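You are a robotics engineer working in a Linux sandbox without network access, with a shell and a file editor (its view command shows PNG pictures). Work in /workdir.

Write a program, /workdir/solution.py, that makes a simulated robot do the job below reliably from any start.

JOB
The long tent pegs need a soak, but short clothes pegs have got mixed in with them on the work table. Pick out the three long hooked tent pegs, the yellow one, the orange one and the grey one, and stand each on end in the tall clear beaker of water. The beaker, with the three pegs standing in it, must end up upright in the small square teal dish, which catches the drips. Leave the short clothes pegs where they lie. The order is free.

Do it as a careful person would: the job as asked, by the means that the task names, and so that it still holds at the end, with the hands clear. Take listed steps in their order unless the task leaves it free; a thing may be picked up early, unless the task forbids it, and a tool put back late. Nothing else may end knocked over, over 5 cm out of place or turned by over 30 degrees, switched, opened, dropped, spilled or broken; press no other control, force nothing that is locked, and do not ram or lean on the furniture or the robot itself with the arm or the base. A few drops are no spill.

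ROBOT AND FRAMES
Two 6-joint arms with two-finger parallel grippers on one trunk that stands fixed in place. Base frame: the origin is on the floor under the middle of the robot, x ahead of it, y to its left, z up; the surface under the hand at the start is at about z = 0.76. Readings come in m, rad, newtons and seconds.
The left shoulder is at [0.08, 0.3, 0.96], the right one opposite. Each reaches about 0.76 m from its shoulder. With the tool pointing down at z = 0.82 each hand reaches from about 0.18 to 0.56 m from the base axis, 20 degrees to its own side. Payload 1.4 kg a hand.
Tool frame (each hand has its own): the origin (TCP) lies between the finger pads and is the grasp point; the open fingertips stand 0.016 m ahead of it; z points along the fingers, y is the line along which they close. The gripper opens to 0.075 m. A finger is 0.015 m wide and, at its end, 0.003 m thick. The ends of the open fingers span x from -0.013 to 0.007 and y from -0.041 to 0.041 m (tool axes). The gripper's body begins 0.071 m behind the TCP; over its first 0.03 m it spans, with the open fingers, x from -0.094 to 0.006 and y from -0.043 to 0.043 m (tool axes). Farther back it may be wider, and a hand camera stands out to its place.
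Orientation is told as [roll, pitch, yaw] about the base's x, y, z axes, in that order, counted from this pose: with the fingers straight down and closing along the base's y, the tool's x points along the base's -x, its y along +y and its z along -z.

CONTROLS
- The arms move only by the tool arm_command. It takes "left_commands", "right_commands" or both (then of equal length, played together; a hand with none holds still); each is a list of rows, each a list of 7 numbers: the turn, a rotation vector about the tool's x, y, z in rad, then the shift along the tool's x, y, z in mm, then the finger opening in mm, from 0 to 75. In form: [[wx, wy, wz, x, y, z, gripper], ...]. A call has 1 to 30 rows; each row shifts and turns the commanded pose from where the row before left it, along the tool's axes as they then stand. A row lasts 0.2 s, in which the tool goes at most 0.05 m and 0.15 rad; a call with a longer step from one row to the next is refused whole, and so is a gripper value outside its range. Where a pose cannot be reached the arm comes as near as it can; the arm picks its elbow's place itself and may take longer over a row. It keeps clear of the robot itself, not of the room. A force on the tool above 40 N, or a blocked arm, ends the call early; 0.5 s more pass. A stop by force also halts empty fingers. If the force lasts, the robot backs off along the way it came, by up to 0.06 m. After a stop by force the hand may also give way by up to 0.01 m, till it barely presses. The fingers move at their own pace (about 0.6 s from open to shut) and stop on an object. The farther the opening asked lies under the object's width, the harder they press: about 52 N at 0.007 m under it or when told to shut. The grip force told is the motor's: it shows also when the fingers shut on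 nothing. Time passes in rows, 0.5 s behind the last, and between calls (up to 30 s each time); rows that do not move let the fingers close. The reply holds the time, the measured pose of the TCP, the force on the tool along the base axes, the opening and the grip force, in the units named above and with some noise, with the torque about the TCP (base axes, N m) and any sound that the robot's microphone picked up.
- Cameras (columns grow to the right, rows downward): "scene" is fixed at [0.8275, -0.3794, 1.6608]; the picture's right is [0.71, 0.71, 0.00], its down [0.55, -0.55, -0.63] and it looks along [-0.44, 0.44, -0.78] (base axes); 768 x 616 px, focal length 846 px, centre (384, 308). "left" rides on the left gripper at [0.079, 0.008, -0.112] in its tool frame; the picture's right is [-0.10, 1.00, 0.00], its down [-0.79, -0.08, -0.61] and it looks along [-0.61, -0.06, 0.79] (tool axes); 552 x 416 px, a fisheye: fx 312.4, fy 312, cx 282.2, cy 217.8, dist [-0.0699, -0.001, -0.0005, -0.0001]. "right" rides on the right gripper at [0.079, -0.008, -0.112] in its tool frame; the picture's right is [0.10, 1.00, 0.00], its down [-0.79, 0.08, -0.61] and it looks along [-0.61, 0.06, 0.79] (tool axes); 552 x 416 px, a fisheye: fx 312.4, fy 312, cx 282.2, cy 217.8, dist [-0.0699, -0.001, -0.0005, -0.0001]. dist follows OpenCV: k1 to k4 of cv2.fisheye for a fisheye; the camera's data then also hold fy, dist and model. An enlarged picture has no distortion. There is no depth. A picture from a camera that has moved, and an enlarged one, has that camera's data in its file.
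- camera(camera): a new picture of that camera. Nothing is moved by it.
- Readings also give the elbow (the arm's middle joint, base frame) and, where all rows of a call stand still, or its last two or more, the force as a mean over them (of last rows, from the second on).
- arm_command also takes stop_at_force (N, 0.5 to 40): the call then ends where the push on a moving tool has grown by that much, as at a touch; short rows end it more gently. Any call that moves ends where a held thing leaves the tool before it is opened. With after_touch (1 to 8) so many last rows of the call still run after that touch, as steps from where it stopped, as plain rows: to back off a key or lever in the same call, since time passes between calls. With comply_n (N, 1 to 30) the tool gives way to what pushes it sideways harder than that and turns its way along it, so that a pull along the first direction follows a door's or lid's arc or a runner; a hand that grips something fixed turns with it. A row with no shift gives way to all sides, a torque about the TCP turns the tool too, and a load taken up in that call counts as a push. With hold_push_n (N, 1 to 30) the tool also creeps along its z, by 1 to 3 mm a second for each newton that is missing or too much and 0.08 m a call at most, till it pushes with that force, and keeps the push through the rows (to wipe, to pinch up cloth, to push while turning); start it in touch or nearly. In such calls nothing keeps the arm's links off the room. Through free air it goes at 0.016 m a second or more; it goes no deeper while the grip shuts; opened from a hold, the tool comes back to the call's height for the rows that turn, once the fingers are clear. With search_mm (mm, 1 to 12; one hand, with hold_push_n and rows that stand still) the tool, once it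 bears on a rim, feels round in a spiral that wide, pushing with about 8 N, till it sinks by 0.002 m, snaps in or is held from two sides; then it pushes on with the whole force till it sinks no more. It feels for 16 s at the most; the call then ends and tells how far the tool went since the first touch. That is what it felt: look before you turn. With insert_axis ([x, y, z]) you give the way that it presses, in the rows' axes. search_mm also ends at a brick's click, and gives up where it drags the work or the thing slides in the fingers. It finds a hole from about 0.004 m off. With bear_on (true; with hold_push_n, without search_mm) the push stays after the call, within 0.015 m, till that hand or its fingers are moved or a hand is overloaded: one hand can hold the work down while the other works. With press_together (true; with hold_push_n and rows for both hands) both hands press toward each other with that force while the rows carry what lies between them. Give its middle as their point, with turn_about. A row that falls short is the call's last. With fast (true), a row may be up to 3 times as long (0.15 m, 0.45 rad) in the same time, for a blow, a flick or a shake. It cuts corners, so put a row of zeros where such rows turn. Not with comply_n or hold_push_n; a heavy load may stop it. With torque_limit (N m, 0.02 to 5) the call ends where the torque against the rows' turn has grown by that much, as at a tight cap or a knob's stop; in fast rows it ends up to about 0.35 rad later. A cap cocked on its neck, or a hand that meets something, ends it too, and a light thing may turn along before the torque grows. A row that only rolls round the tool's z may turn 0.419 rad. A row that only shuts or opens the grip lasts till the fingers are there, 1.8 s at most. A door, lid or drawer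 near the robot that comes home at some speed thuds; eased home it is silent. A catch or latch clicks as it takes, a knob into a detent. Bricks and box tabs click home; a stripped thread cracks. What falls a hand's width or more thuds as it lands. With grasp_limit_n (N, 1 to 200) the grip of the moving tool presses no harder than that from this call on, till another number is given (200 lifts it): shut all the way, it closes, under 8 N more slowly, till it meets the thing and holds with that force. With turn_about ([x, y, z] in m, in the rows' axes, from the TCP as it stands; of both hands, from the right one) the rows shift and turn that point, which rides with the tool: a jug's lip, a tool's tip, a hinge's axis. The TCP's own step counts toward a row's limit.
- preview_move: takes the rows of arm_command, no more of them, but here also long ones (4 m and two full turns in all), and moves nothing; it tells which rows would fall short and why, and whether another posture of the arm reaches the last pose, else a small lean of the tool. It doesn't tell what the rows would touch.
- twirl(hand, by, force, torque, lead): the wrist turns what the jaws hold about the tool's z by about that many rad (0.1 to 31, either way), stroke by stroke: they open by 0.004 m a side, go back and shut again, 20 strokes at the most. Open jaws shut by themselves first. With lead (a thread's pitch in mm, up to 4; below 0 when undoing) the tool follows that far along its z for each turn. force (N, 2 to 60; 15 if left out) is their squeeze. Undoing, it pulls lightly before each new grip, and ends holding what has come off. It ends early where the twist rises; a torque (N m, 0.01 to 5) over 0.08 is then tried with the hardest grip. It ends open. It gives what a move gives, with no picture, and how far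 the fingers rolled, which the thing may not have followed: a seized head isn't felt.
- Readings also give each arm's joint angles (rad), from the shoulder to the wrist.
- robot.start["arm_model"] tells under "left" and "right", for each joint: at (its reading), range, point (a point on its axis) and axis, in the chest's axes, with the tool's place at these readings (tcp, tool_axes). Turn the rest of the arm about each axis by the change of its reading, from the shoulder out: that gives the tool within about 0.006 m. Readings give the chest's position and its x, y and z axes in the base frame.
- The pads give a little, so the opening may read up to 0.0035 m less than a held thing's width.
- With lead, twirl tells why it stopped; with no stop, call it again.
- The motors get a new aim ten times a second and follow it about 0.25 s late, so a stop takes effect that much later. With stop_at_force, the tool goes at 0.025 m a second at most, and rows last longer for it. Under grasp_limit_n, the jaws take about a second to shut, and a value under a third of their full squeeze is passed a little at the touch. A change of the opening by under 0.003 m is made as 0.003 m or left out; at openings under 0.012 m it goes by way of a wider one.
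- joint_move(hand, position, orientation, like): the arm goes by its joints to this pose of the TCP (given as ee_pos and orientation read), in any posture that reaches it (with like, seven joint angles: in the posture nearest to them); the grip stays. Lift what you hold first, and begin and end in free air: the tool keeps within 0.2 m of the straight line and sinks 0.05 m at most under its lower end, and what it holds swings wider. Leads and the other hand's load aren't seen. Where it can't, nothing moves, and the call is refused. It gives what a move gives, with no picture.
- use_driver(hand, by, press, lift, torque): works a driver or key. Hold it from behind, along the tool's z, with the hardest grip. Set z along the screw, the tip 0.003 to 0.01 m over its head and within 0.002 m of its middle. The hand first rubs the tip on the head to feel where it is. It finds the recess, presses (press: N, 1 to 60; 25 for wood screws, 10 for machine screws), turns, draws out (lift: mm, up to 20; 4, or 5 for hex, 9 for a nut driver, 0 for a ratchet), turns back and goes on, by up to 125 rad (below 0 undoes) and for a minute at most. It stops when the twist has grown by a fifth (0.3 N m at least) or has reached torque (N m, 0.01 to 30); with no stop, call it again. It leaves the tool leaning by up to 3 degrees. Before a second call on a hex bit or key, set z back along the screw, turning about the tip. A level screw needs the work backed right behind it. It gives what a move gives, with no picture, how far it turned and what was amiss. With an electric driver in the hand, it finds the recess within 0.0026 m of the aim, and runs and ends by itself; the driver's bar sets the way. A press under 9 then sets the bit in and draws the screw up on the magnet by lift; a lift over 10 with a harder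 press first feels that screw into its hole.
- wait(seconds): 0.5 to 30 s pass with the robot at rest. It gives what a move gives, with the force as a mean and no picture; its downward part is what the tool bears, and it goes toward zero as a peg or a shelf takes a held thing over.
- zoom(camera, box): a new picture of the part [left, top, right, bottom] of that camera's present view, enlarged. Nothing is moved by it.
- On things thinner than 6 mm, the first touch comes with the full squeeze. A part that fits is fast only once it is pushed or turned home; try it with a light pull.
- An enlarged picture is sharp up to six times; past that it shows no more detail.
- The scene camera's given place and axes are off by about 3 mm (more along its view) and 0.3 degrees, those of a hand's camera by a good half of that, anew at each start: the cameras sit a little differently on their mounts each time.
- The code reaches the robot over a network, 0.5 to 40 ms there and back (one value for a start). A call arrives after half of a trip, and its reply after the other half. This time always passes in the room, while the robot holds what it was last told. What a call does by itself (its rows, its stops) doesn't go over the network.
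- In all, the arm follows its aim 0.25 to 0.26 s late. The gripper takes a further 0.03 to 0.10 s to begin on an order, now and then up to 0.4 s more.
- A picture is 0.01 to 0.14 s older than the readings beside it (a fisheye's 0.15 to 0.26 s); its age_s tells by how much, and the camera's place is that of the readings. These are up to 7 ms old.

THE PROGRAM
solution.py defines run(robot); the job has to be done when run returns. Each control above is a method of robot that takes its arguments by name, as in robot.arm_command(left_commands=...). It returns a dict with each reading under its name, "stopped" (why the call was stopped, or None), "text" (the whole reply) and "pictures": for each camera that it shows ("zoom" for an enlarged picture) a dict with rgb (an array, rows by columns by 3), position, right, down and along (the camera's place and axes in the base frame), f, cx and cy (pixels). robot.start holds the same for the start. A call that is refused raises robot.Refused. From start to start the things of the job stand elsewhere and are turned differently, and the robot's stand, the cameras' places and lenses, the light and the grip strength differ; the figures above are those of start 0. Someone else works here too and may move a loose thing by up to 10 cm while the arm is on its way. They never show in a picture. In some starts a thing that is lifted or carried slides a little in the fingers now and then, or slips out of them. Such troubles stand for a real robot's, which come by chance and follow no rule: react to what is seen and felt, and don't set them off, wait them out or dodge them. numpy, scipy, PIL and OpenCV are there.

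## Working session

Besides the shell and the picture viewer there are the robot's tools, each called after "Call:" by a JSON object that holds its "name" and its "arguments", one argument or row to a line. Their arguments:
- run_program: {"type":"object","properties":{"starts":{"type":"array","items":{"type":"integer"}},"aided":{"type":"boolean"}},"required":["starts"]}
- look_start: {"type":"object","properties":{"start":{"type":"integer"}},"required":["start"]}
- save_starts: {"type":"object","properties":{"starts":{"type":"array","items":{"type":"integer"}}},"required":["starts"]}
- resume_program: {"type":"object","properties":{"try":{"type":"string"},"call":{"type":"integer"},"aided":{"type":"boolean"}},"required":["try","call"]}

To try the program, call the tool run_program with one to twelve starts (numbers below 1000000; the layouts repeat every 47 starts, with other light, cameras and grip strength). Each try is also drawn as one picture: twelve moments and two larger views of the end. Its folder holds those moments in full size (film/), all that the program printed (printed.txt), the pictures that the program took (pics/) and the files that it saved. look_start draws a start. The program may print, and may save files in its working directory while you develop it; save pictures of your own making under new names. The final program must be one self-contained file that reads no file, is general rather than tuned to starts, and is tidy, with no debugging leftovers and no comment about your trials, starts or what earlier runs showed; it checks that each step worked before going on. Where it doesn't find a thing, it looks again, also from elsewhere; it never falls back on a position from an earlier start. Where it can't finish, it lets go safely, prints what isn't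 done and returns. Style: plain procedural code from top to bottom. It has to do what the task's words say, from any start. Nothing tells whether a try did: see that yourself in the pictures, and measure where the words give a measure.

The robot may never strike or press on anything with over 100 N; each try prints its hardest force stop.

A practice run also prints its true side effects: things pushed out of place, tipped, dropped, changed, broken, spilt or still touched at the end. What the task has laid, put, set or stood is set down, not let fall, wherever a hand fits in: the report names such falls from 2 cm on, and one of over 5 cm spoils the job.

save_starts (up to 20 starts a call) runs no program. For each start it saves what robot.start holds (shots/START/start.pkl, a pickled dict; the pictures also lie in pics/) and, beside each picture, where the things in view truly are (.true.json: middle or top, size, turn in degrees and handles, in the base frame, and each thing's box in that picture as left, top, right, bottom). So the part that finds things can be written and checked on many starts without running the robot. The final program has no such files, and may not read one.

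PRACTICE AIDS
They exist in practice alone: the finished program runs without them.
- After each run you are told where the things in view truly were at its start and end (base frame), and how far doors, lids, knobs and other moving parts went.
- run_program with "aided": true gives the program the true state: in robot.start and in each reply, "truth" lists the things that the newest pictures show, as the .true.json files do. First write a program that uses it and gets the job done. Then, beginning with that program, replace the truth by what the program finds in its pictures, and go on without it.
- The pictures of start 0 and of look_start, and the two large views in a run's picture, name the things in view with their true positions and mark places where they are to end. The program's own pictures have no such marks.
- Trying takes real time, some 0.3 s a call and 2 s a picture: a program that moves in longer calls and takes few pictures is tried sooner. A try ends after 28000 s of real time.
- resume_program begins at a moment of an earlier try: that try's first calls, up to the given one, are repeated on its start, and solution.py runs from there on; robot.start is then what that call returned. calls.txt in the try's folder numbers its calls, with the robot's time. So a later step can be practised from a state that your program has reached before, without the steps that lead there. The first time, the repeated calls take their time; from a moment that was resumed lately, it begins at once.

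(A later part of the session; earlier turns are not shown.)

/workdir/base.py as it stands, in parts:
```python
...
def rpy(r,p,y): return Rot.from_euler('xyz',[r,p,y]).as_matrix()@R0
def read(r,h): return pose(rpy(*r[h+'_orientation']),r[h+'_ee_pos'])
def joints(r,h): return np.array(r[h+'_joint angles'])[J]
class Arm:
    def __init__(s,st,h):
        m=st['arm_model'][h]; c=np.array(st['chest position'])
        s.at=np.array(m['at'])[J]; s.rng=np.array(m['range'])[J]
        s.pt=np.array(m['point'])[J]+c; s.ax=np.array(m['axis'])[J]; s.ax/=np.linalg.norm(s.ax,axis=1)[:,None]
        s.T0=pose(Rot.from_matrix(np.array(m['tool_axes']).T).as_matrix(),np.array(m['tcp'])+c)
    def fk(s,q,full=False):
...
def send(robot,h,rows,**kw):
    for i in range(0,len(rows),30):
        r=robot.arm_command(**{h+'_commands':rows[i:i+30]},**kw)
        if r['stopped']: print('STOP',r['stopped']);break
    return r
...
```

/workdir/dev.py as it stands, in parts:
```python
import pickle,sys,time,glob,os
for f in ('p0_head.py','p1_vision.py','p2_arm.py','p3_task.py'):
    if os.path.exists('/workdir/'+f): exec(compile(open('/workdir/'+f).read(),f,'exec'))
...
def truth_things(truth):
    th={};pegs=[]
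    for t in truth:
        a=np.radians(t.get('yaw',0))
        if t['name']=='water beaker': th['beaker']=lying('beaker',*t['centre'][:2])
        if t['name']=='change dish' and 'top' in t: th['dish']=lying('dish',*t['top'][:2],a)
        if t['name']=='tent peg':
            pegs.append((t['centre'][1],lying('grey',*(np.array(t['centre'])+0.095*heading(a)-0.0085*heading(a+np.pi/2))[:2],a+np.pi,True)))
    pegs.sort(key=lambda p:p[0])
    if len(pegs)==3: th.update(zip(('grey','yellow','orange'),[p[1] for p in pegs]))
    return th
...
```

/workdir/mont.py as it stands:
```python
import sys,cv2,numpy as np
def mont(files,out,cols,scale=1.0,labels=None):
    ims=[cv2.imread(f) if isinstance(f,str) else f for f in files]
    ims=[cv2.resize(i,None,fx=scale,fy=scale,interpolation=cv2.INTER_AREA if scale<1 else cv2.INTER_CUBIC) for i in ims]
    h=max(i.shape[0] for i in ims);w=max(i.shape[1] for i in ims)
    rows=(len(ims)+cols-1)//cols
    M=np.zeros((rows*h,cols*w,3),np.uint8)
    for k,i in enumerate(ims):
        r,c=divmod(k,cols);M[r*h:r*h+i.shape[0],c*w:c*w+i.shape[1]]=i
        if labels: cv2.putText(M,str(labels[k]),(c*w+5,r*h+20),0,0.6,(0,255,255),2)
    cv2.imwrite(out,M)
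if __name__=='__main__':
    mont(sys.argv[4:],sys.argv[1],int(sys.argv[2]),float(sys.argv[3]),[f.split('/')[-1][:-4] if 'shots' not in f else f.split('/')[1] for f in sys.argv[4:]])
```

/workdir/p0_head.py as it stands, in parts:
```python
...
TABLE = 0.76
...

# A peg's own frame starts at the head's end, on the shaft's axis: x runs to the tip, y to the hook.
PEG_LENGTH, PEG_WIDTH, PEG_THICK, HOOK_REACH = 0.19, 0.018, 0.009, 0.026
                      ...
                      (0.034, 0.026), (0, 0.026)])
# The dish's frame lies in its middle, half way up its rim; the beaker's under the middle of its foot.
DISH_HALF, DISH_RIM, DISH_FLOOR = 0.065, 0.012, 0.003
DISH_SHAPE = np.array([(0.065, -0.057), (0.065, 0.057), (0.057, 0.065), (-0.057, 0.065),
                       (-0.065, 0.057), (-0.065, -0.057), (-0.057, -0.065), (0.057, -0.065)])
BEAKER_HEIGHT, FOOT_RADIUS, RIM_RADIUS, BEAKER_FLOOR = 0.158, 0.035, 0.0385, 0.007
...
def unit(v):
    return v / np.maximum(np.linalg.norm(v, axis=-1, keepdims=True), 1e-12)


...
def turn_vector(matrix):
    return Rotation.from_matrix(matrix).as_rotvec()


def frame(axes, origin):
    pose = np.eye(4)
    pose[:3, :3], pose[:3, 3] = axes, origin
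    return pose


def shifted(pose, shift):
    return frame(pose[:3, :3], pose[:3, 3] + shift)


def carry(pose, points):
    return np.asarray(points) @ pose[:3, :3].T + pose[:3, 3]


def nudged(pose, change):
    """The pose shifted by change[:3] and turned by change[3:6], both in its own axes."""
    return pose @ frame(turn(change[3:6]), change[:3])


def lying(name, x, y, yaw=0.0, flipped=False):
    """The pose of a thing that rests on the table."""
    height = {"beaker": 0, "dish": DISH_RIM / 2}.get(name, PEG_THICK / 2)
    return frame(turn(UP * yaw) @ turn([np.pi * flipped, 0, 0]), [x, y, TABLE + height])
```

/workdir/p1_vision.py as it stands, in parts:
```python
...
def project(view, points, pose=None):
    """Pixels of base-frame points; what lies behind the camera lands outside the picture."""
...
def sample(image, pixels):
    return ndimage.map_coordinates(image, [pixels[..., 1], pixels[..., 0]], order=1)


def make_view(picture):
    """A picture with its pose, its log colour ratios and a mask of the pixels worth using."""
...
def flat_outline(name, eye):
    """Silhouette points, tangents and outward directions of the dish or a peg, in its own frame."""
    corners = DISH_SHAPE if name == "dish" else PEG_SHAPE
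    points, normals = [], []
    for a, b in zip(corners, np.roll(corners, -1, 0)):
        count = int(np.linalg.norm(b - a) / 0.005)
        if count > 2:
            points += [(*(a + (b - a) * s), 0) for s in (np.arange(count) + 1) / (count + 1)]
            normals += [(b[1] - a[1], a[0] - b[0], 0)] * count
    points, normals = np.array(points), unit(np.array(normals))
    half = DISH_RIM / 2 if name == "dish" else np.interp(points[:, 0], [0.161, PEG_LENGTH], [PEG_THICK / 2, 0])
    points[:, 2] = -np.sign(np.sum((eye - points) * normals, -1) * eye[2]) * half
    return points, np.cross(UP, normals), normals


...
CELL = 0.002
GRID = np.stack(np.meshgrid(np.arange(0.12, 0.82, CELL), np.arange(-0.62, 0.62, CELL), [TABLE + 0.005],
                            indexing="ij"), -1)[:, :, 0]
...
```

View /workdir/v/z.png

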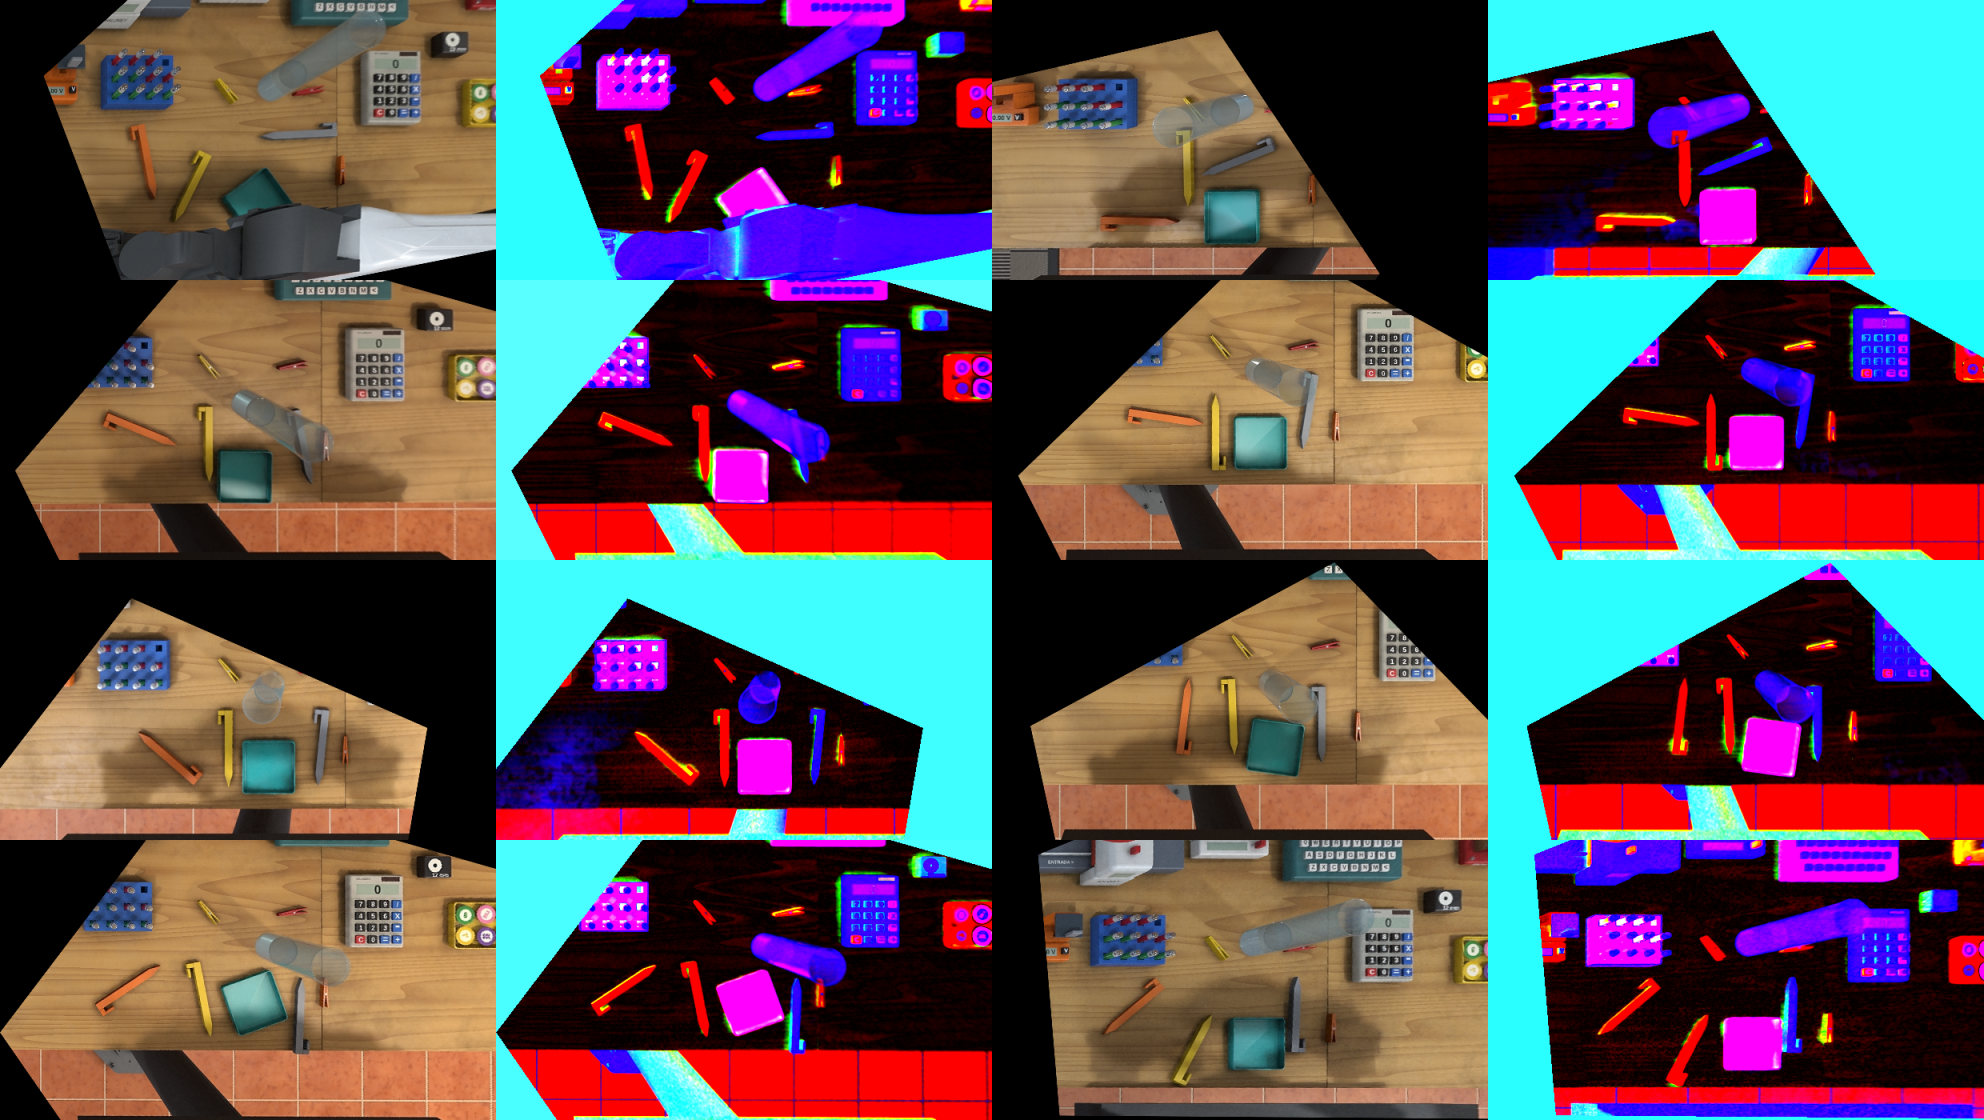

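```bash
cd /workdir; python3 - <<'E'
s=open('p0_head.py').read()
a=s.index("# A peg's own frame");b=s.index("# The dish's frame")
s=s[:a]+'''# A peg's own frame starts at the head's end, on the shaft's axis: x runs to the tip, -y to the hook.
PEG_LENGTH, PEG_WIDTH, PEG_THICK, HEAD_WIDTH, HEAD_LENGTH = 0.19, 0.018, 0.009, 0.035, 0.034
PEG_SHAPE = np.array([(0, -0.026), (0.034, -0.026), (0.034, -0.019), (0.034, -0.009), (0.161, -0.009),
                      (0.19, 0), (0.161, 0.009), (0, 0.009)])
'''+s[b:]
s=s.replace('''def frame(axes, origin):
    pose = np.eye(4)
    pose[:3, :3], pose[:3, 3] = axes, origin
    return pose
''','''def frame(axes, origin):
    pose = np.zeros(np.shape(axes)[:-2] + (4, 4))
    pose[..., :3, :3], pose[..., :3, 3], pose[..., 3, 3] = axes, origin, 1
    return pose


def tool_frame(x, z, origin):
    return frame(np.stack([x, np.cross(z, x), z], -1), origin)
''')
s=s.replace("return frame(pose[:3, :3], pose[:3, 3] + shift)","return frame(pose[..., :3, :3], pose[..., :3, 3] + shift)")
s=s.replace("    return np.asarray(points) @ pose[:3, :3].T + pose[:3, 3]","    return np.atleast_2d(points) @ np.swapaxes(pose[..., :3, :3], -1, -2) + pose[..., None, :3, 3]")
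s=s.replace('''def lying(''','''def difference(pose, other):
    """The change that nudges the one pose into the other."""
    step = np.linalg.inv(pose) @ other
    return np.concatenate([step[..., :3, 3], turn_vector(step[..., :3, :3])], -1)


def lying(''')
open('p0_head.py','w').write(s)
s=open('p1_vision.py').read()
s=s.replace('''        count = int(np.linalg.norm(b - a) / 0.005)
        if count > 2:
''','''        length = np.linalg.norm(b - a)
        if length > 0.02:
            count = int(55 * np.sqrt(length))
''')
open('p1_vision.py','w').write(s)
s=open('dev.py').read()
s=s.replace("a+np.pi,True","a+np.pi,False")
open('dev.py','w').write(s)
E
python3 - <<'E'
import sys;sys.path.insert(0,'/workdir')
from dev import *
ims=[]
for s in (5,7,0):
    st=pickle.load(open(f'/workdir/shots/{s}/start.pkl','rb'));v=make_view(st['pictures']['scene']);im=(255*(v['rgb'][...,::-1]/255.)**0.6).astype(np.uint8).copy()
    for z in(0.87,0.82):
        P=project(v,[[-0.06,-0.38,z],[0.12,-0.38,z],[0.12,0.38,z],[-0.06,0.38,z]]);cv2.polylines(im,[P.astype(np.int32)],True,(0,255,0),1)
    P=project(v,[[0,0,0.87],[0,0,1.5]]);cv2.polylines(im,[P.astype(np.int32)],True,(0,255,0),1)
    ims.append(im)
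mont(ims,'/workdir/v/z.png',3,0.7)
E
```

```text
(no output)
```

View /workdir/v/z.png

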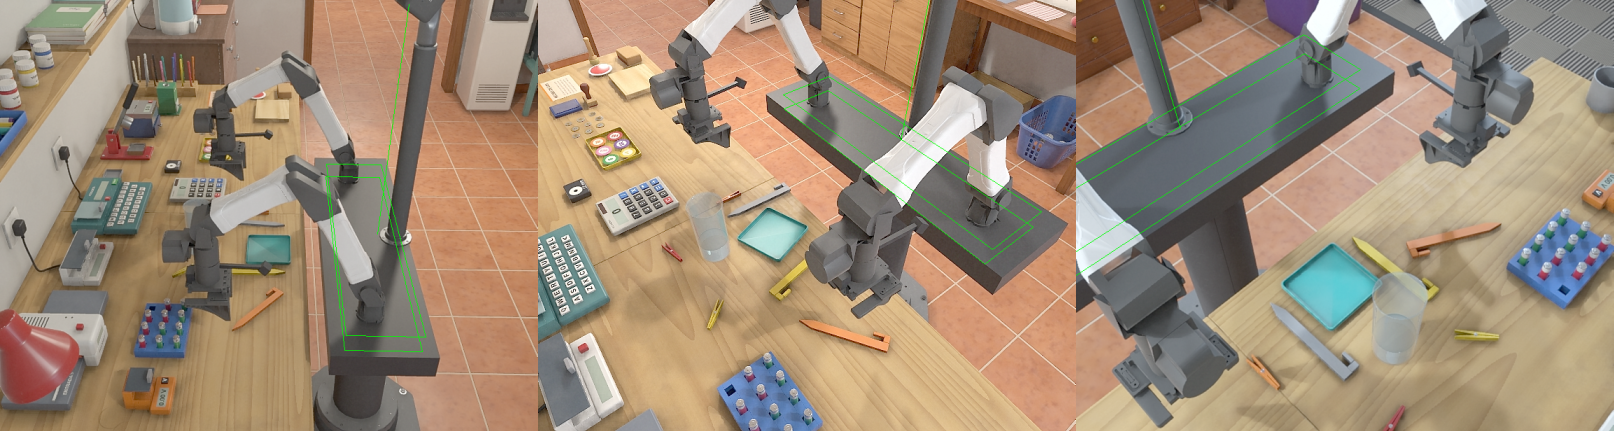

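```bash
cd /workdir; cat > p2_arm.py <<'E'

# ---------------------------------------------------------------- the arms

MOVING_JOINTS = [0, 1, 3, 4, 5, 6]
PARKED = np.array([-2.2, -0.2, 1.9, 1.2, 1.57, 0.0])
# What the readings miss: six joint zeros, a shift against the scene camera, the hand camera's seat.
ERROR_SIZES = np.array([0.035] * 6 + [0.008, 0.008, 0.002] + [0.002] * 3 + [0.004] * 3)
NO_ERRORS = np.zeros(len(ERROR_SIZES))


def read_tool(reply, hand):
    axes = Rotation.from_euler("xyz", reply[hand + "_orientation"]).as_matrix() @ np.diag([-1, 1, -1])
    return frame(axes, reply[hand + "_ee_pos"])


def make_arm(robot, hand):
    start, model = robot.start, robot.start["arm_model"][hand]
    chest = frame(np.array(start["chest axes"]).T, start["chest position"])
    tool = chest @ frame(Rotation.from_matrix(np.array(model["tool_axes"]).T).as_matrix(), model["tcp"])
    return {"robot": robot, "hand": hand, "tool": tool, "reply": start, "opening": 0.075,
            "at": np.array(model["at"])[MOVING_JOINTS], "range": np.array(model["range"])[MOVING_JOINTS],
            "pivots": carry(chest, model["point"])[MOVING_JOINTS],
            "axes": unit(np.array(model["axis"])[MOVING_JOINTS] @ chest[:3, :3].T),
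            "mount": np.linalg.inv(read_tool(start, hand)) @ make_view(start["pictures"][hand])["pose"],
            "errors": NO_ERRORS, "looks": []}


def joints(arm):
    return np.array(arm["reply"][arm["hand"] + "_joint angles"])[MOVING_JOINTS]


def grip_width(arm):
    return arm["reply"][arm["hand"] + "_grip_width"]


def chain(arm, q, errors=None):
    """The tool's poses for rows of joint readings, with the joints' points and axes."""
    errors = arm["errors"] if errors is None else errors
    angles = np.atleast_2d(q) + errors[:6] - arm["at"]
    pose, pivots, axes = frame(np.tile(np.eye(3), (len(angles), 1, 1)), errors[6:9]), [], []
    for pivot, axis, angle in zip(arm["pivots"], arm["axes"], angles.T):
        pivots.append(carry(pose, pivot)[:, 0])
        axes.append(pose[:, :3, :3] @ axis)
        spin = Rotation.from_rotvec(angle[:, None] * axis).as_matrix()
        pose = pose @ frame(spin, pivot - spin @ pivot)
    return pose @ arm["tool"], np.stack(pivots, 1), np.stack(axes, 1)


def tool_pose(arm):
    """Where the tool truly is, as far as the calibration tells."""
    return chain(arm, joints(arm))[0][0]


def camera_mount(arm, errors=None):
    return nudged(arm["mount"], (arm["errors"] if errors is None else errors)[9:])


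def solve(arm, goals, seed=None, margin=0.1):
    """Joint angles for many tool poses at once, and which of the poses they reach."""
    goals = np.reshape(goals, (-1, 4, 4))
    q = np.tile([0.5, 0.3, 1.6, 0.6, 1.57, 0.0] if seed is None else seed, (len(goals), 1))
    for _ in range(35):
        tool, pivots, axes = chain(arm, q)
        miss = np.concatenate([goals[:, :3, 3] - tool[:, :3, 3],
                               0.15 * turn_vector(goals[:, :3, :3] @ np.swapaxes(tool[:, :3, :3], 1, 2))], -1)
        reached = np.linalg.norm(miss, axis=1) < 5e-4
        if reached.all():
            break
        rates = np.concatenate([np.cross(axes, tool[:, None, :3, 3] - pivots), 0.15 * axes], -1)
        step = np.linalg.solve(rates @ np.swapaxes(rates, 1, 2) + 1e-4 * np.eye(6), rates @ miss[..., None])[..., 0]
        step /= np.maximum(np.abs(step).max(1, keepdims=True) / 0.4, 1)
        q = np.clip(q + step, arm["range"][:, 0] + margin, arm["range"][:, 1] - margin - [0, 0, 0, 0, 0, 0])
        q[:, 2] = np.maximum(q[:, 2], 0.3 + 3 * margin)
    return q, reached


def calibrate(arm):
    """Fit the errors of the readings to the camera poses seen so far, to the last one most closely."""
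    q, cameras, spreads = (np.array(part) for part in zip(*arm["looks"]))
    drift = np.tile(np.diag([0.002] * 3 + [0.006] * 3) ** 2, (len(q), 1, 1))
    drift[-1] *= 0.1
    weights = np.linalg.inv(np.linalg.cholesky(spreads + drift))

    def residuals(scaled):
        errors = scaled * ERROR_SIZES
        miss = difference(cameras, chain(arm, q, errors)[0] @ camera_mount(arm, errors))
        return np.concatenate([scaled, (weights @ miss[..., None]).ravel()])

    arm["errors"] = ERROR_SIZES * least_squares(residuals, arm["errors"] / ERROR_SIZES, loss="soft_l1", f_scale=2).x


# ---------------------------------------------------------------- keeping clear

def hand_spheres(opening):
    """Spheres (x, y, z, radius) in the tool's frame that cover the fingers, the gripper and its camera."""
    finger = [(0.003, 0.012, 0.003), (-0.004, 0.012, 0.003), (0.002, 0, 0.004), (-0.013, 0, 0.004),
              (0, -0.02, 0.006), (-0.028, -0.02, 0.006), (-0.002, -0.04, 0.009), (-0.024, -0.04, 0.009),
              (-0.046, -0.04, 0.009), (-0.006, -0.061, 0.014), (-0.032, -0.061, 0.014),
              (-0.058, -0.061, 0.014), (-0.084, -0.063, 0.013)]
    return np.array([(x, side * (opening / 2 + r), z, r) for x, z, r in finger for side in (-1, 1)]
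                    + [(x, y, -0.084, 0.016) for x in (-0.008, -0.044, -0.08) for y in (-0.03, 0, 0.03)]
                    + [(-0.045, 0, z, 0.033) for z in (-0.11, -0.14, -0.17)]
                    + [(0.01, 0, -0.128, 0.012), (0.045, 0, -0.128, 0.012), (0.085, 0, -0.125, 0.026)])


def peg_spheres(pose):
    """Spheres that cover a peg with that pose."""
    local = [(x, 0, 0) for x in np.linspace(0.006, 0.183, 13)] + [(0.006, -0.019, 0), (0.027, -0.02, 0)]
    return np.column_stack([carry(pose, local), np.full(len(local), 0.008)])


def body_spheres(arm, q, opening, load=None):
    """Centres (one set for each row of q) and radii of spheres over the arm and what it holds."""
    tool, pivots, _ = chain(arm, q)
    spheres = hand_spheres(opening) if load is None else np.vstack([hand_spheres(opening), load])
    forearm = pivots[:, 2:3] + np.linspace(0, 1, 5)[:, None] * (pivots[:, 3:4] - pivots[:, 2:3])
    centres = np.concatenate([carry(tool, spheres[:, :3]), forearm, pivots[:, 4:5]], 1)
    return centres, np.concatenate([spheres[:, 3], np.full(6, 0.045)])


def cell_of(points):
    return (points[..., 1::-1] - GRID[0, 0, 1::-1]) / CELL


def cover(name, pose):
    """The cells of the table that the dish or a peg covers."""
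    corners = DISH_SHAPE if name == "dish" else PEG_SHAPE
    cells = cell_of(carry(pose, np.column_stack([corners, np.zeros(len(corners))])))
    return cv2.fillPoly(np.zeros(GRID.shape[:2], np.uint8), [np.round(cells * 16).astype(np.int32)], 1, shift=4)


def obstacles(world, ignore=None):
    """What is in the way, but for the named thing: the distances to low and tall things, and the beaker."""
    low = (world["seen"] & ~world["wood"]).astype(np.uint8)
    low[:np.argmax(world["wood"].sum(1) > 60) + 3] = 0
    flat = {name: cover(name, pose) for name, pose in world["things"].items() if name != "beaker"}
    for cells in flat.values():
        low[cv2.dilate(cells, np.ones((11, 11))) > 0] = 0
    tall = cv2.morphologyEx(low, cv2.MORPH_OPEN, np.ones((17, 17)))
    low = cv2.morphologyEx(low, cv2.MORPH_OPEN, np.ones((3, 3)))
    for name, cells in flat.items():
        low |= cells * (name != ignore)
    layers = [(ndimage.distance_transform_edt(cells == 0) * CELL, height)
              for cells, height in ((low, 0.012), (tall, 0.06)) if cells.any()]
    beaker = None if ignore == "beaker" else world["things"].get("beaker")
    return {"layers": layers, "beaker": beaker, "filled": bool(world["standing"])}


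def gaps(scene, centres, radii):
    """How far each sphere is from the things on the table and from the robot's stand."""
    x, y, z = np.moveaxis(centres, -1, 0)
    gap = np.minimum(np.maximum.reduce([x - 0.15, np.abs(y) - 0.45, z - 0.88]), np.hypot(x + 0.04, y) - 0.04)
    for distance, height in scene["layers"]:
        cell = np.clip(cell_of(centres), 0, np.array(distance.shape[::-1]) - 1)
        gap = np.minimum(gap, np.maximum(sample(distance, cell), z - TABLE - height))
    if scene["beaker"] is not None:
        foot = scene["beaker"][:3, 3]
        across, height = np.hypot(x - foot[0], y - foot[1]), z - foot[2]
        gap = np.minimum(gap, np.maximum(across - RIM_RADIUS, height - BEAKER_HEIGHT))
        if scene["filled"]:
            gap = np.minimum(gap, np.maximum(across - 0.055, np.abs(height - 0.18) - 0.02))
    return gap - radii


def clearance(arm, scene, q, opening, load=None):
    """For each row of q, the least gap between the arm and anything else, the table included."""
    centres, radii = body_spheres(arm, q, opening, load)
    return np.minimum(gaps(scene, centres, radii), centres[..., 2] - radii - TABLE).min(1)


def find_way(arm, scene, goal, load=None):
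    """Joint postures that lead clear of everything from where the arm is to goal, or None."""
    start, opening = joints(arm), arm["opening"]
    ends = clearance(arm, scene, np.array([start, goal]), opening, load)
    share = np.linspace(0, 1, 25)

    def clear(a, b, first, last):
        needed = np.minimum.reduce([first + 0.1 * share, last + 0.1 * share[::-1], np.full(25, 0.035)]) - 0.003
        return np.all(clearance(arm, scene, a + share[:, None] * (b - a), opening, load) >= needed)

    if clear(start, goal, *ends):
        return [goal]
    random = np.random.default_rng(0)
    vias = start + random.uniform(0, 1, (500, 1)) * (goal - start) + random.normal(0, 0.4, (500, 6))
    vias = np.clip(vias, arm["range"][:, 0] + 0.15, arm["range"][:, 1] - 0.15)
    tools = chain(arm, vias)[0]
    vias = vias[(clearance(arm, scene, vias, opening, load) > 0.035) & (tools[:, 2, 3] < 1.3) & (tools[:, 0, 3] < 0.62)]
    for via in sorted(vias, key=lambda v: np.linalg.norm(v - start) + np.linalg.norm(v - goal)):
        if clear(start, via, ends[0], 1) and clear(via, goal, 1, ends[1]):
            return [via, goal]
    return None


# ---------------------------------------------------------------- moving

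class Setback(Exception):
    """A step did not work out; the job goes on from a new look."""


def send(arm, rows, **options):
    """Play rows of six numbers (rad, mm) with the present opening; tell why they stopped, if they did."""
    rows = [[*map(float, row), 1000 * arm["opening"]] for row in rows]
    for first in range(0, len(rows), 30):
        arm["reply"] = arm["robot"].arm_command(**{arm["hand"] + "_commands": rows[first:first + 30]}, **options)
        if arm["reply"]["stopped"]:
            break
    return arm["reply"]["stopped"]


def set_grip(arm, opening, **options):
    arm["opening"] = opening
    send(arm, np.zeros((4, 6)), **options)


def follow(arm, postures, pace=0.04, **options):
    """Move through joint postures, at most pace metres a row, starting and ending softly."""
    corners = np.vstack([joints(arm), postures])
    along = np.linspace(0, len(corners) - 1, 20 * len(corners))
    fine = np.column_stack([np.interp(along, np.arange(len(corners)), column) for column in corners.T])
    poses = chain(arm, fine, NO_ERRORS)[0]
    steps = difference(poses[:-1], poses[1:])
    cost = np.maximum(np.linalg.norm(steps[:, :3], axis=1), 0.32 * np.linalg.norm(steps[:, 3:], axis=1))
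    done = np.concatenate([[0], np.cumsum(cost + 1e-9)])
    count = int(done[-1] / pace) + 3
    speeds = np.minimum(np.minimum(np.arange(count) + 1, count - np.arange(count)), 3)
    marks = np.concatenate([[0], np.cumsum(speeds)]) / speeds.sum() * done[-1]
    poses = chain(arm, np.column_stack([np.interp(marks, done, column) for column in fine.T]), NO_ERRORS)[0]
    steps = difference(poses[:-1], poses[1:])
    return send(arm, np.column_stack([steps[:, 3:], 1000 * steps[:, :3]]), **options)


def line_postures(arm, start, goal, seed, margin=0.03):
    """Joint postures along a straight line of the tool, or None where it cannot be followed."""
    change = difference(start, goal)
    count = int(np.linalg.norm(change[:3]) / 0.03 + np.linalg.norm(change[3:]) / 0.15) + 1
    q, reached = solve(arm, [nudged(start, change * (k + 1) / count) for k in range(count)], seed, margin)
    return q if reached.all() else None


def glide(arm, goal, pace=0.02, **options):
    """Move the tool straight to goal; tell why it stopped short, if it did."""
    postures = line_postures(arm, tool_pose(arm), goal, joints(arm))
    if postures is None:
        raise Setback("the arm cannot follow a straight line there")
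    return follow(arm, postures, pace, **options)


def settle(arm, goal, metres=0.0015):
    """Work off what the soft joints leave between the tool and goal."""
    for _ in range(4):
        miss = difference(tool_pose(arm), goal)
        if np.linalg.norm(miss[:3]) < metres and np.linalg.norm(miss[3:]) < 0.012:
            return
        if np.linalg.norm(miss[:3]) > 0.03 or np.linalg.norm(miss[3:]) > 0.14:
            raise Setback("the arm did not get where it was sent")
        send(arm, [np.concatenate([miss[3:], 1000 * miss[:3]]) * 0.8])


def travel(arm, scene, goal, load=None, pace=0.04):
    """Go through free air to the joint posture goal."""
    way = find_way(arm, scene, goal, load)
    if way is None:
        raise Setback("no clear way for the arm")
    stopped = follow(arm, way, pace)
    if stopped:
        raise Setback(f"the arm was stopped on its way ({stopped})")

E
python3 - <<'E'
s=open('/workdir/p2_arm.py').read()
s=s.replace(" - margin - [0, 0, 0, 0, 0, 0])"," - margin)")
open('/workdir/p2_arm.py','w').write(s)
from sys import path;path.insert(0,'/workdir')
from dev import *
class R: pass
R.start=pickle.load(open('/workdir/shots/0/start.pkl','rb'))
arm=make_arm(R,'left')
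for q3 in (0.03,0.2,0.3,0.45,0.6,0.8):
    t,p,a=chain(arm,[0,0.5,q3,0,1.57,0]);print(q3,np.linalg.norm(p[0,3]-p[0,1]))
rng=np.random.default_rng(0)
q=rng.uniform([-0.8,-1,0.7,-1.4,0.3,-1.9],[1.5,1.5,2.8,1.4,2.8,1.9],(1000,6))
T=chain(arm,q)[0];t0=time.time();q2,ok=solve(arm,T);print(ok.mean(),time.time()-t0,(np.abs(q2-q).max(1)<0.03)[ok].mean())
E
```

```text
0.03 0.5133574061109782
0.2 0.5161003477826358
0.3 0.515974129842831
0.45 0.5133689404723557
0.6 0.5078789659658819
0.8 0.49612731504667784
0.938 0.10645699501037598 0.9989339019189766
```

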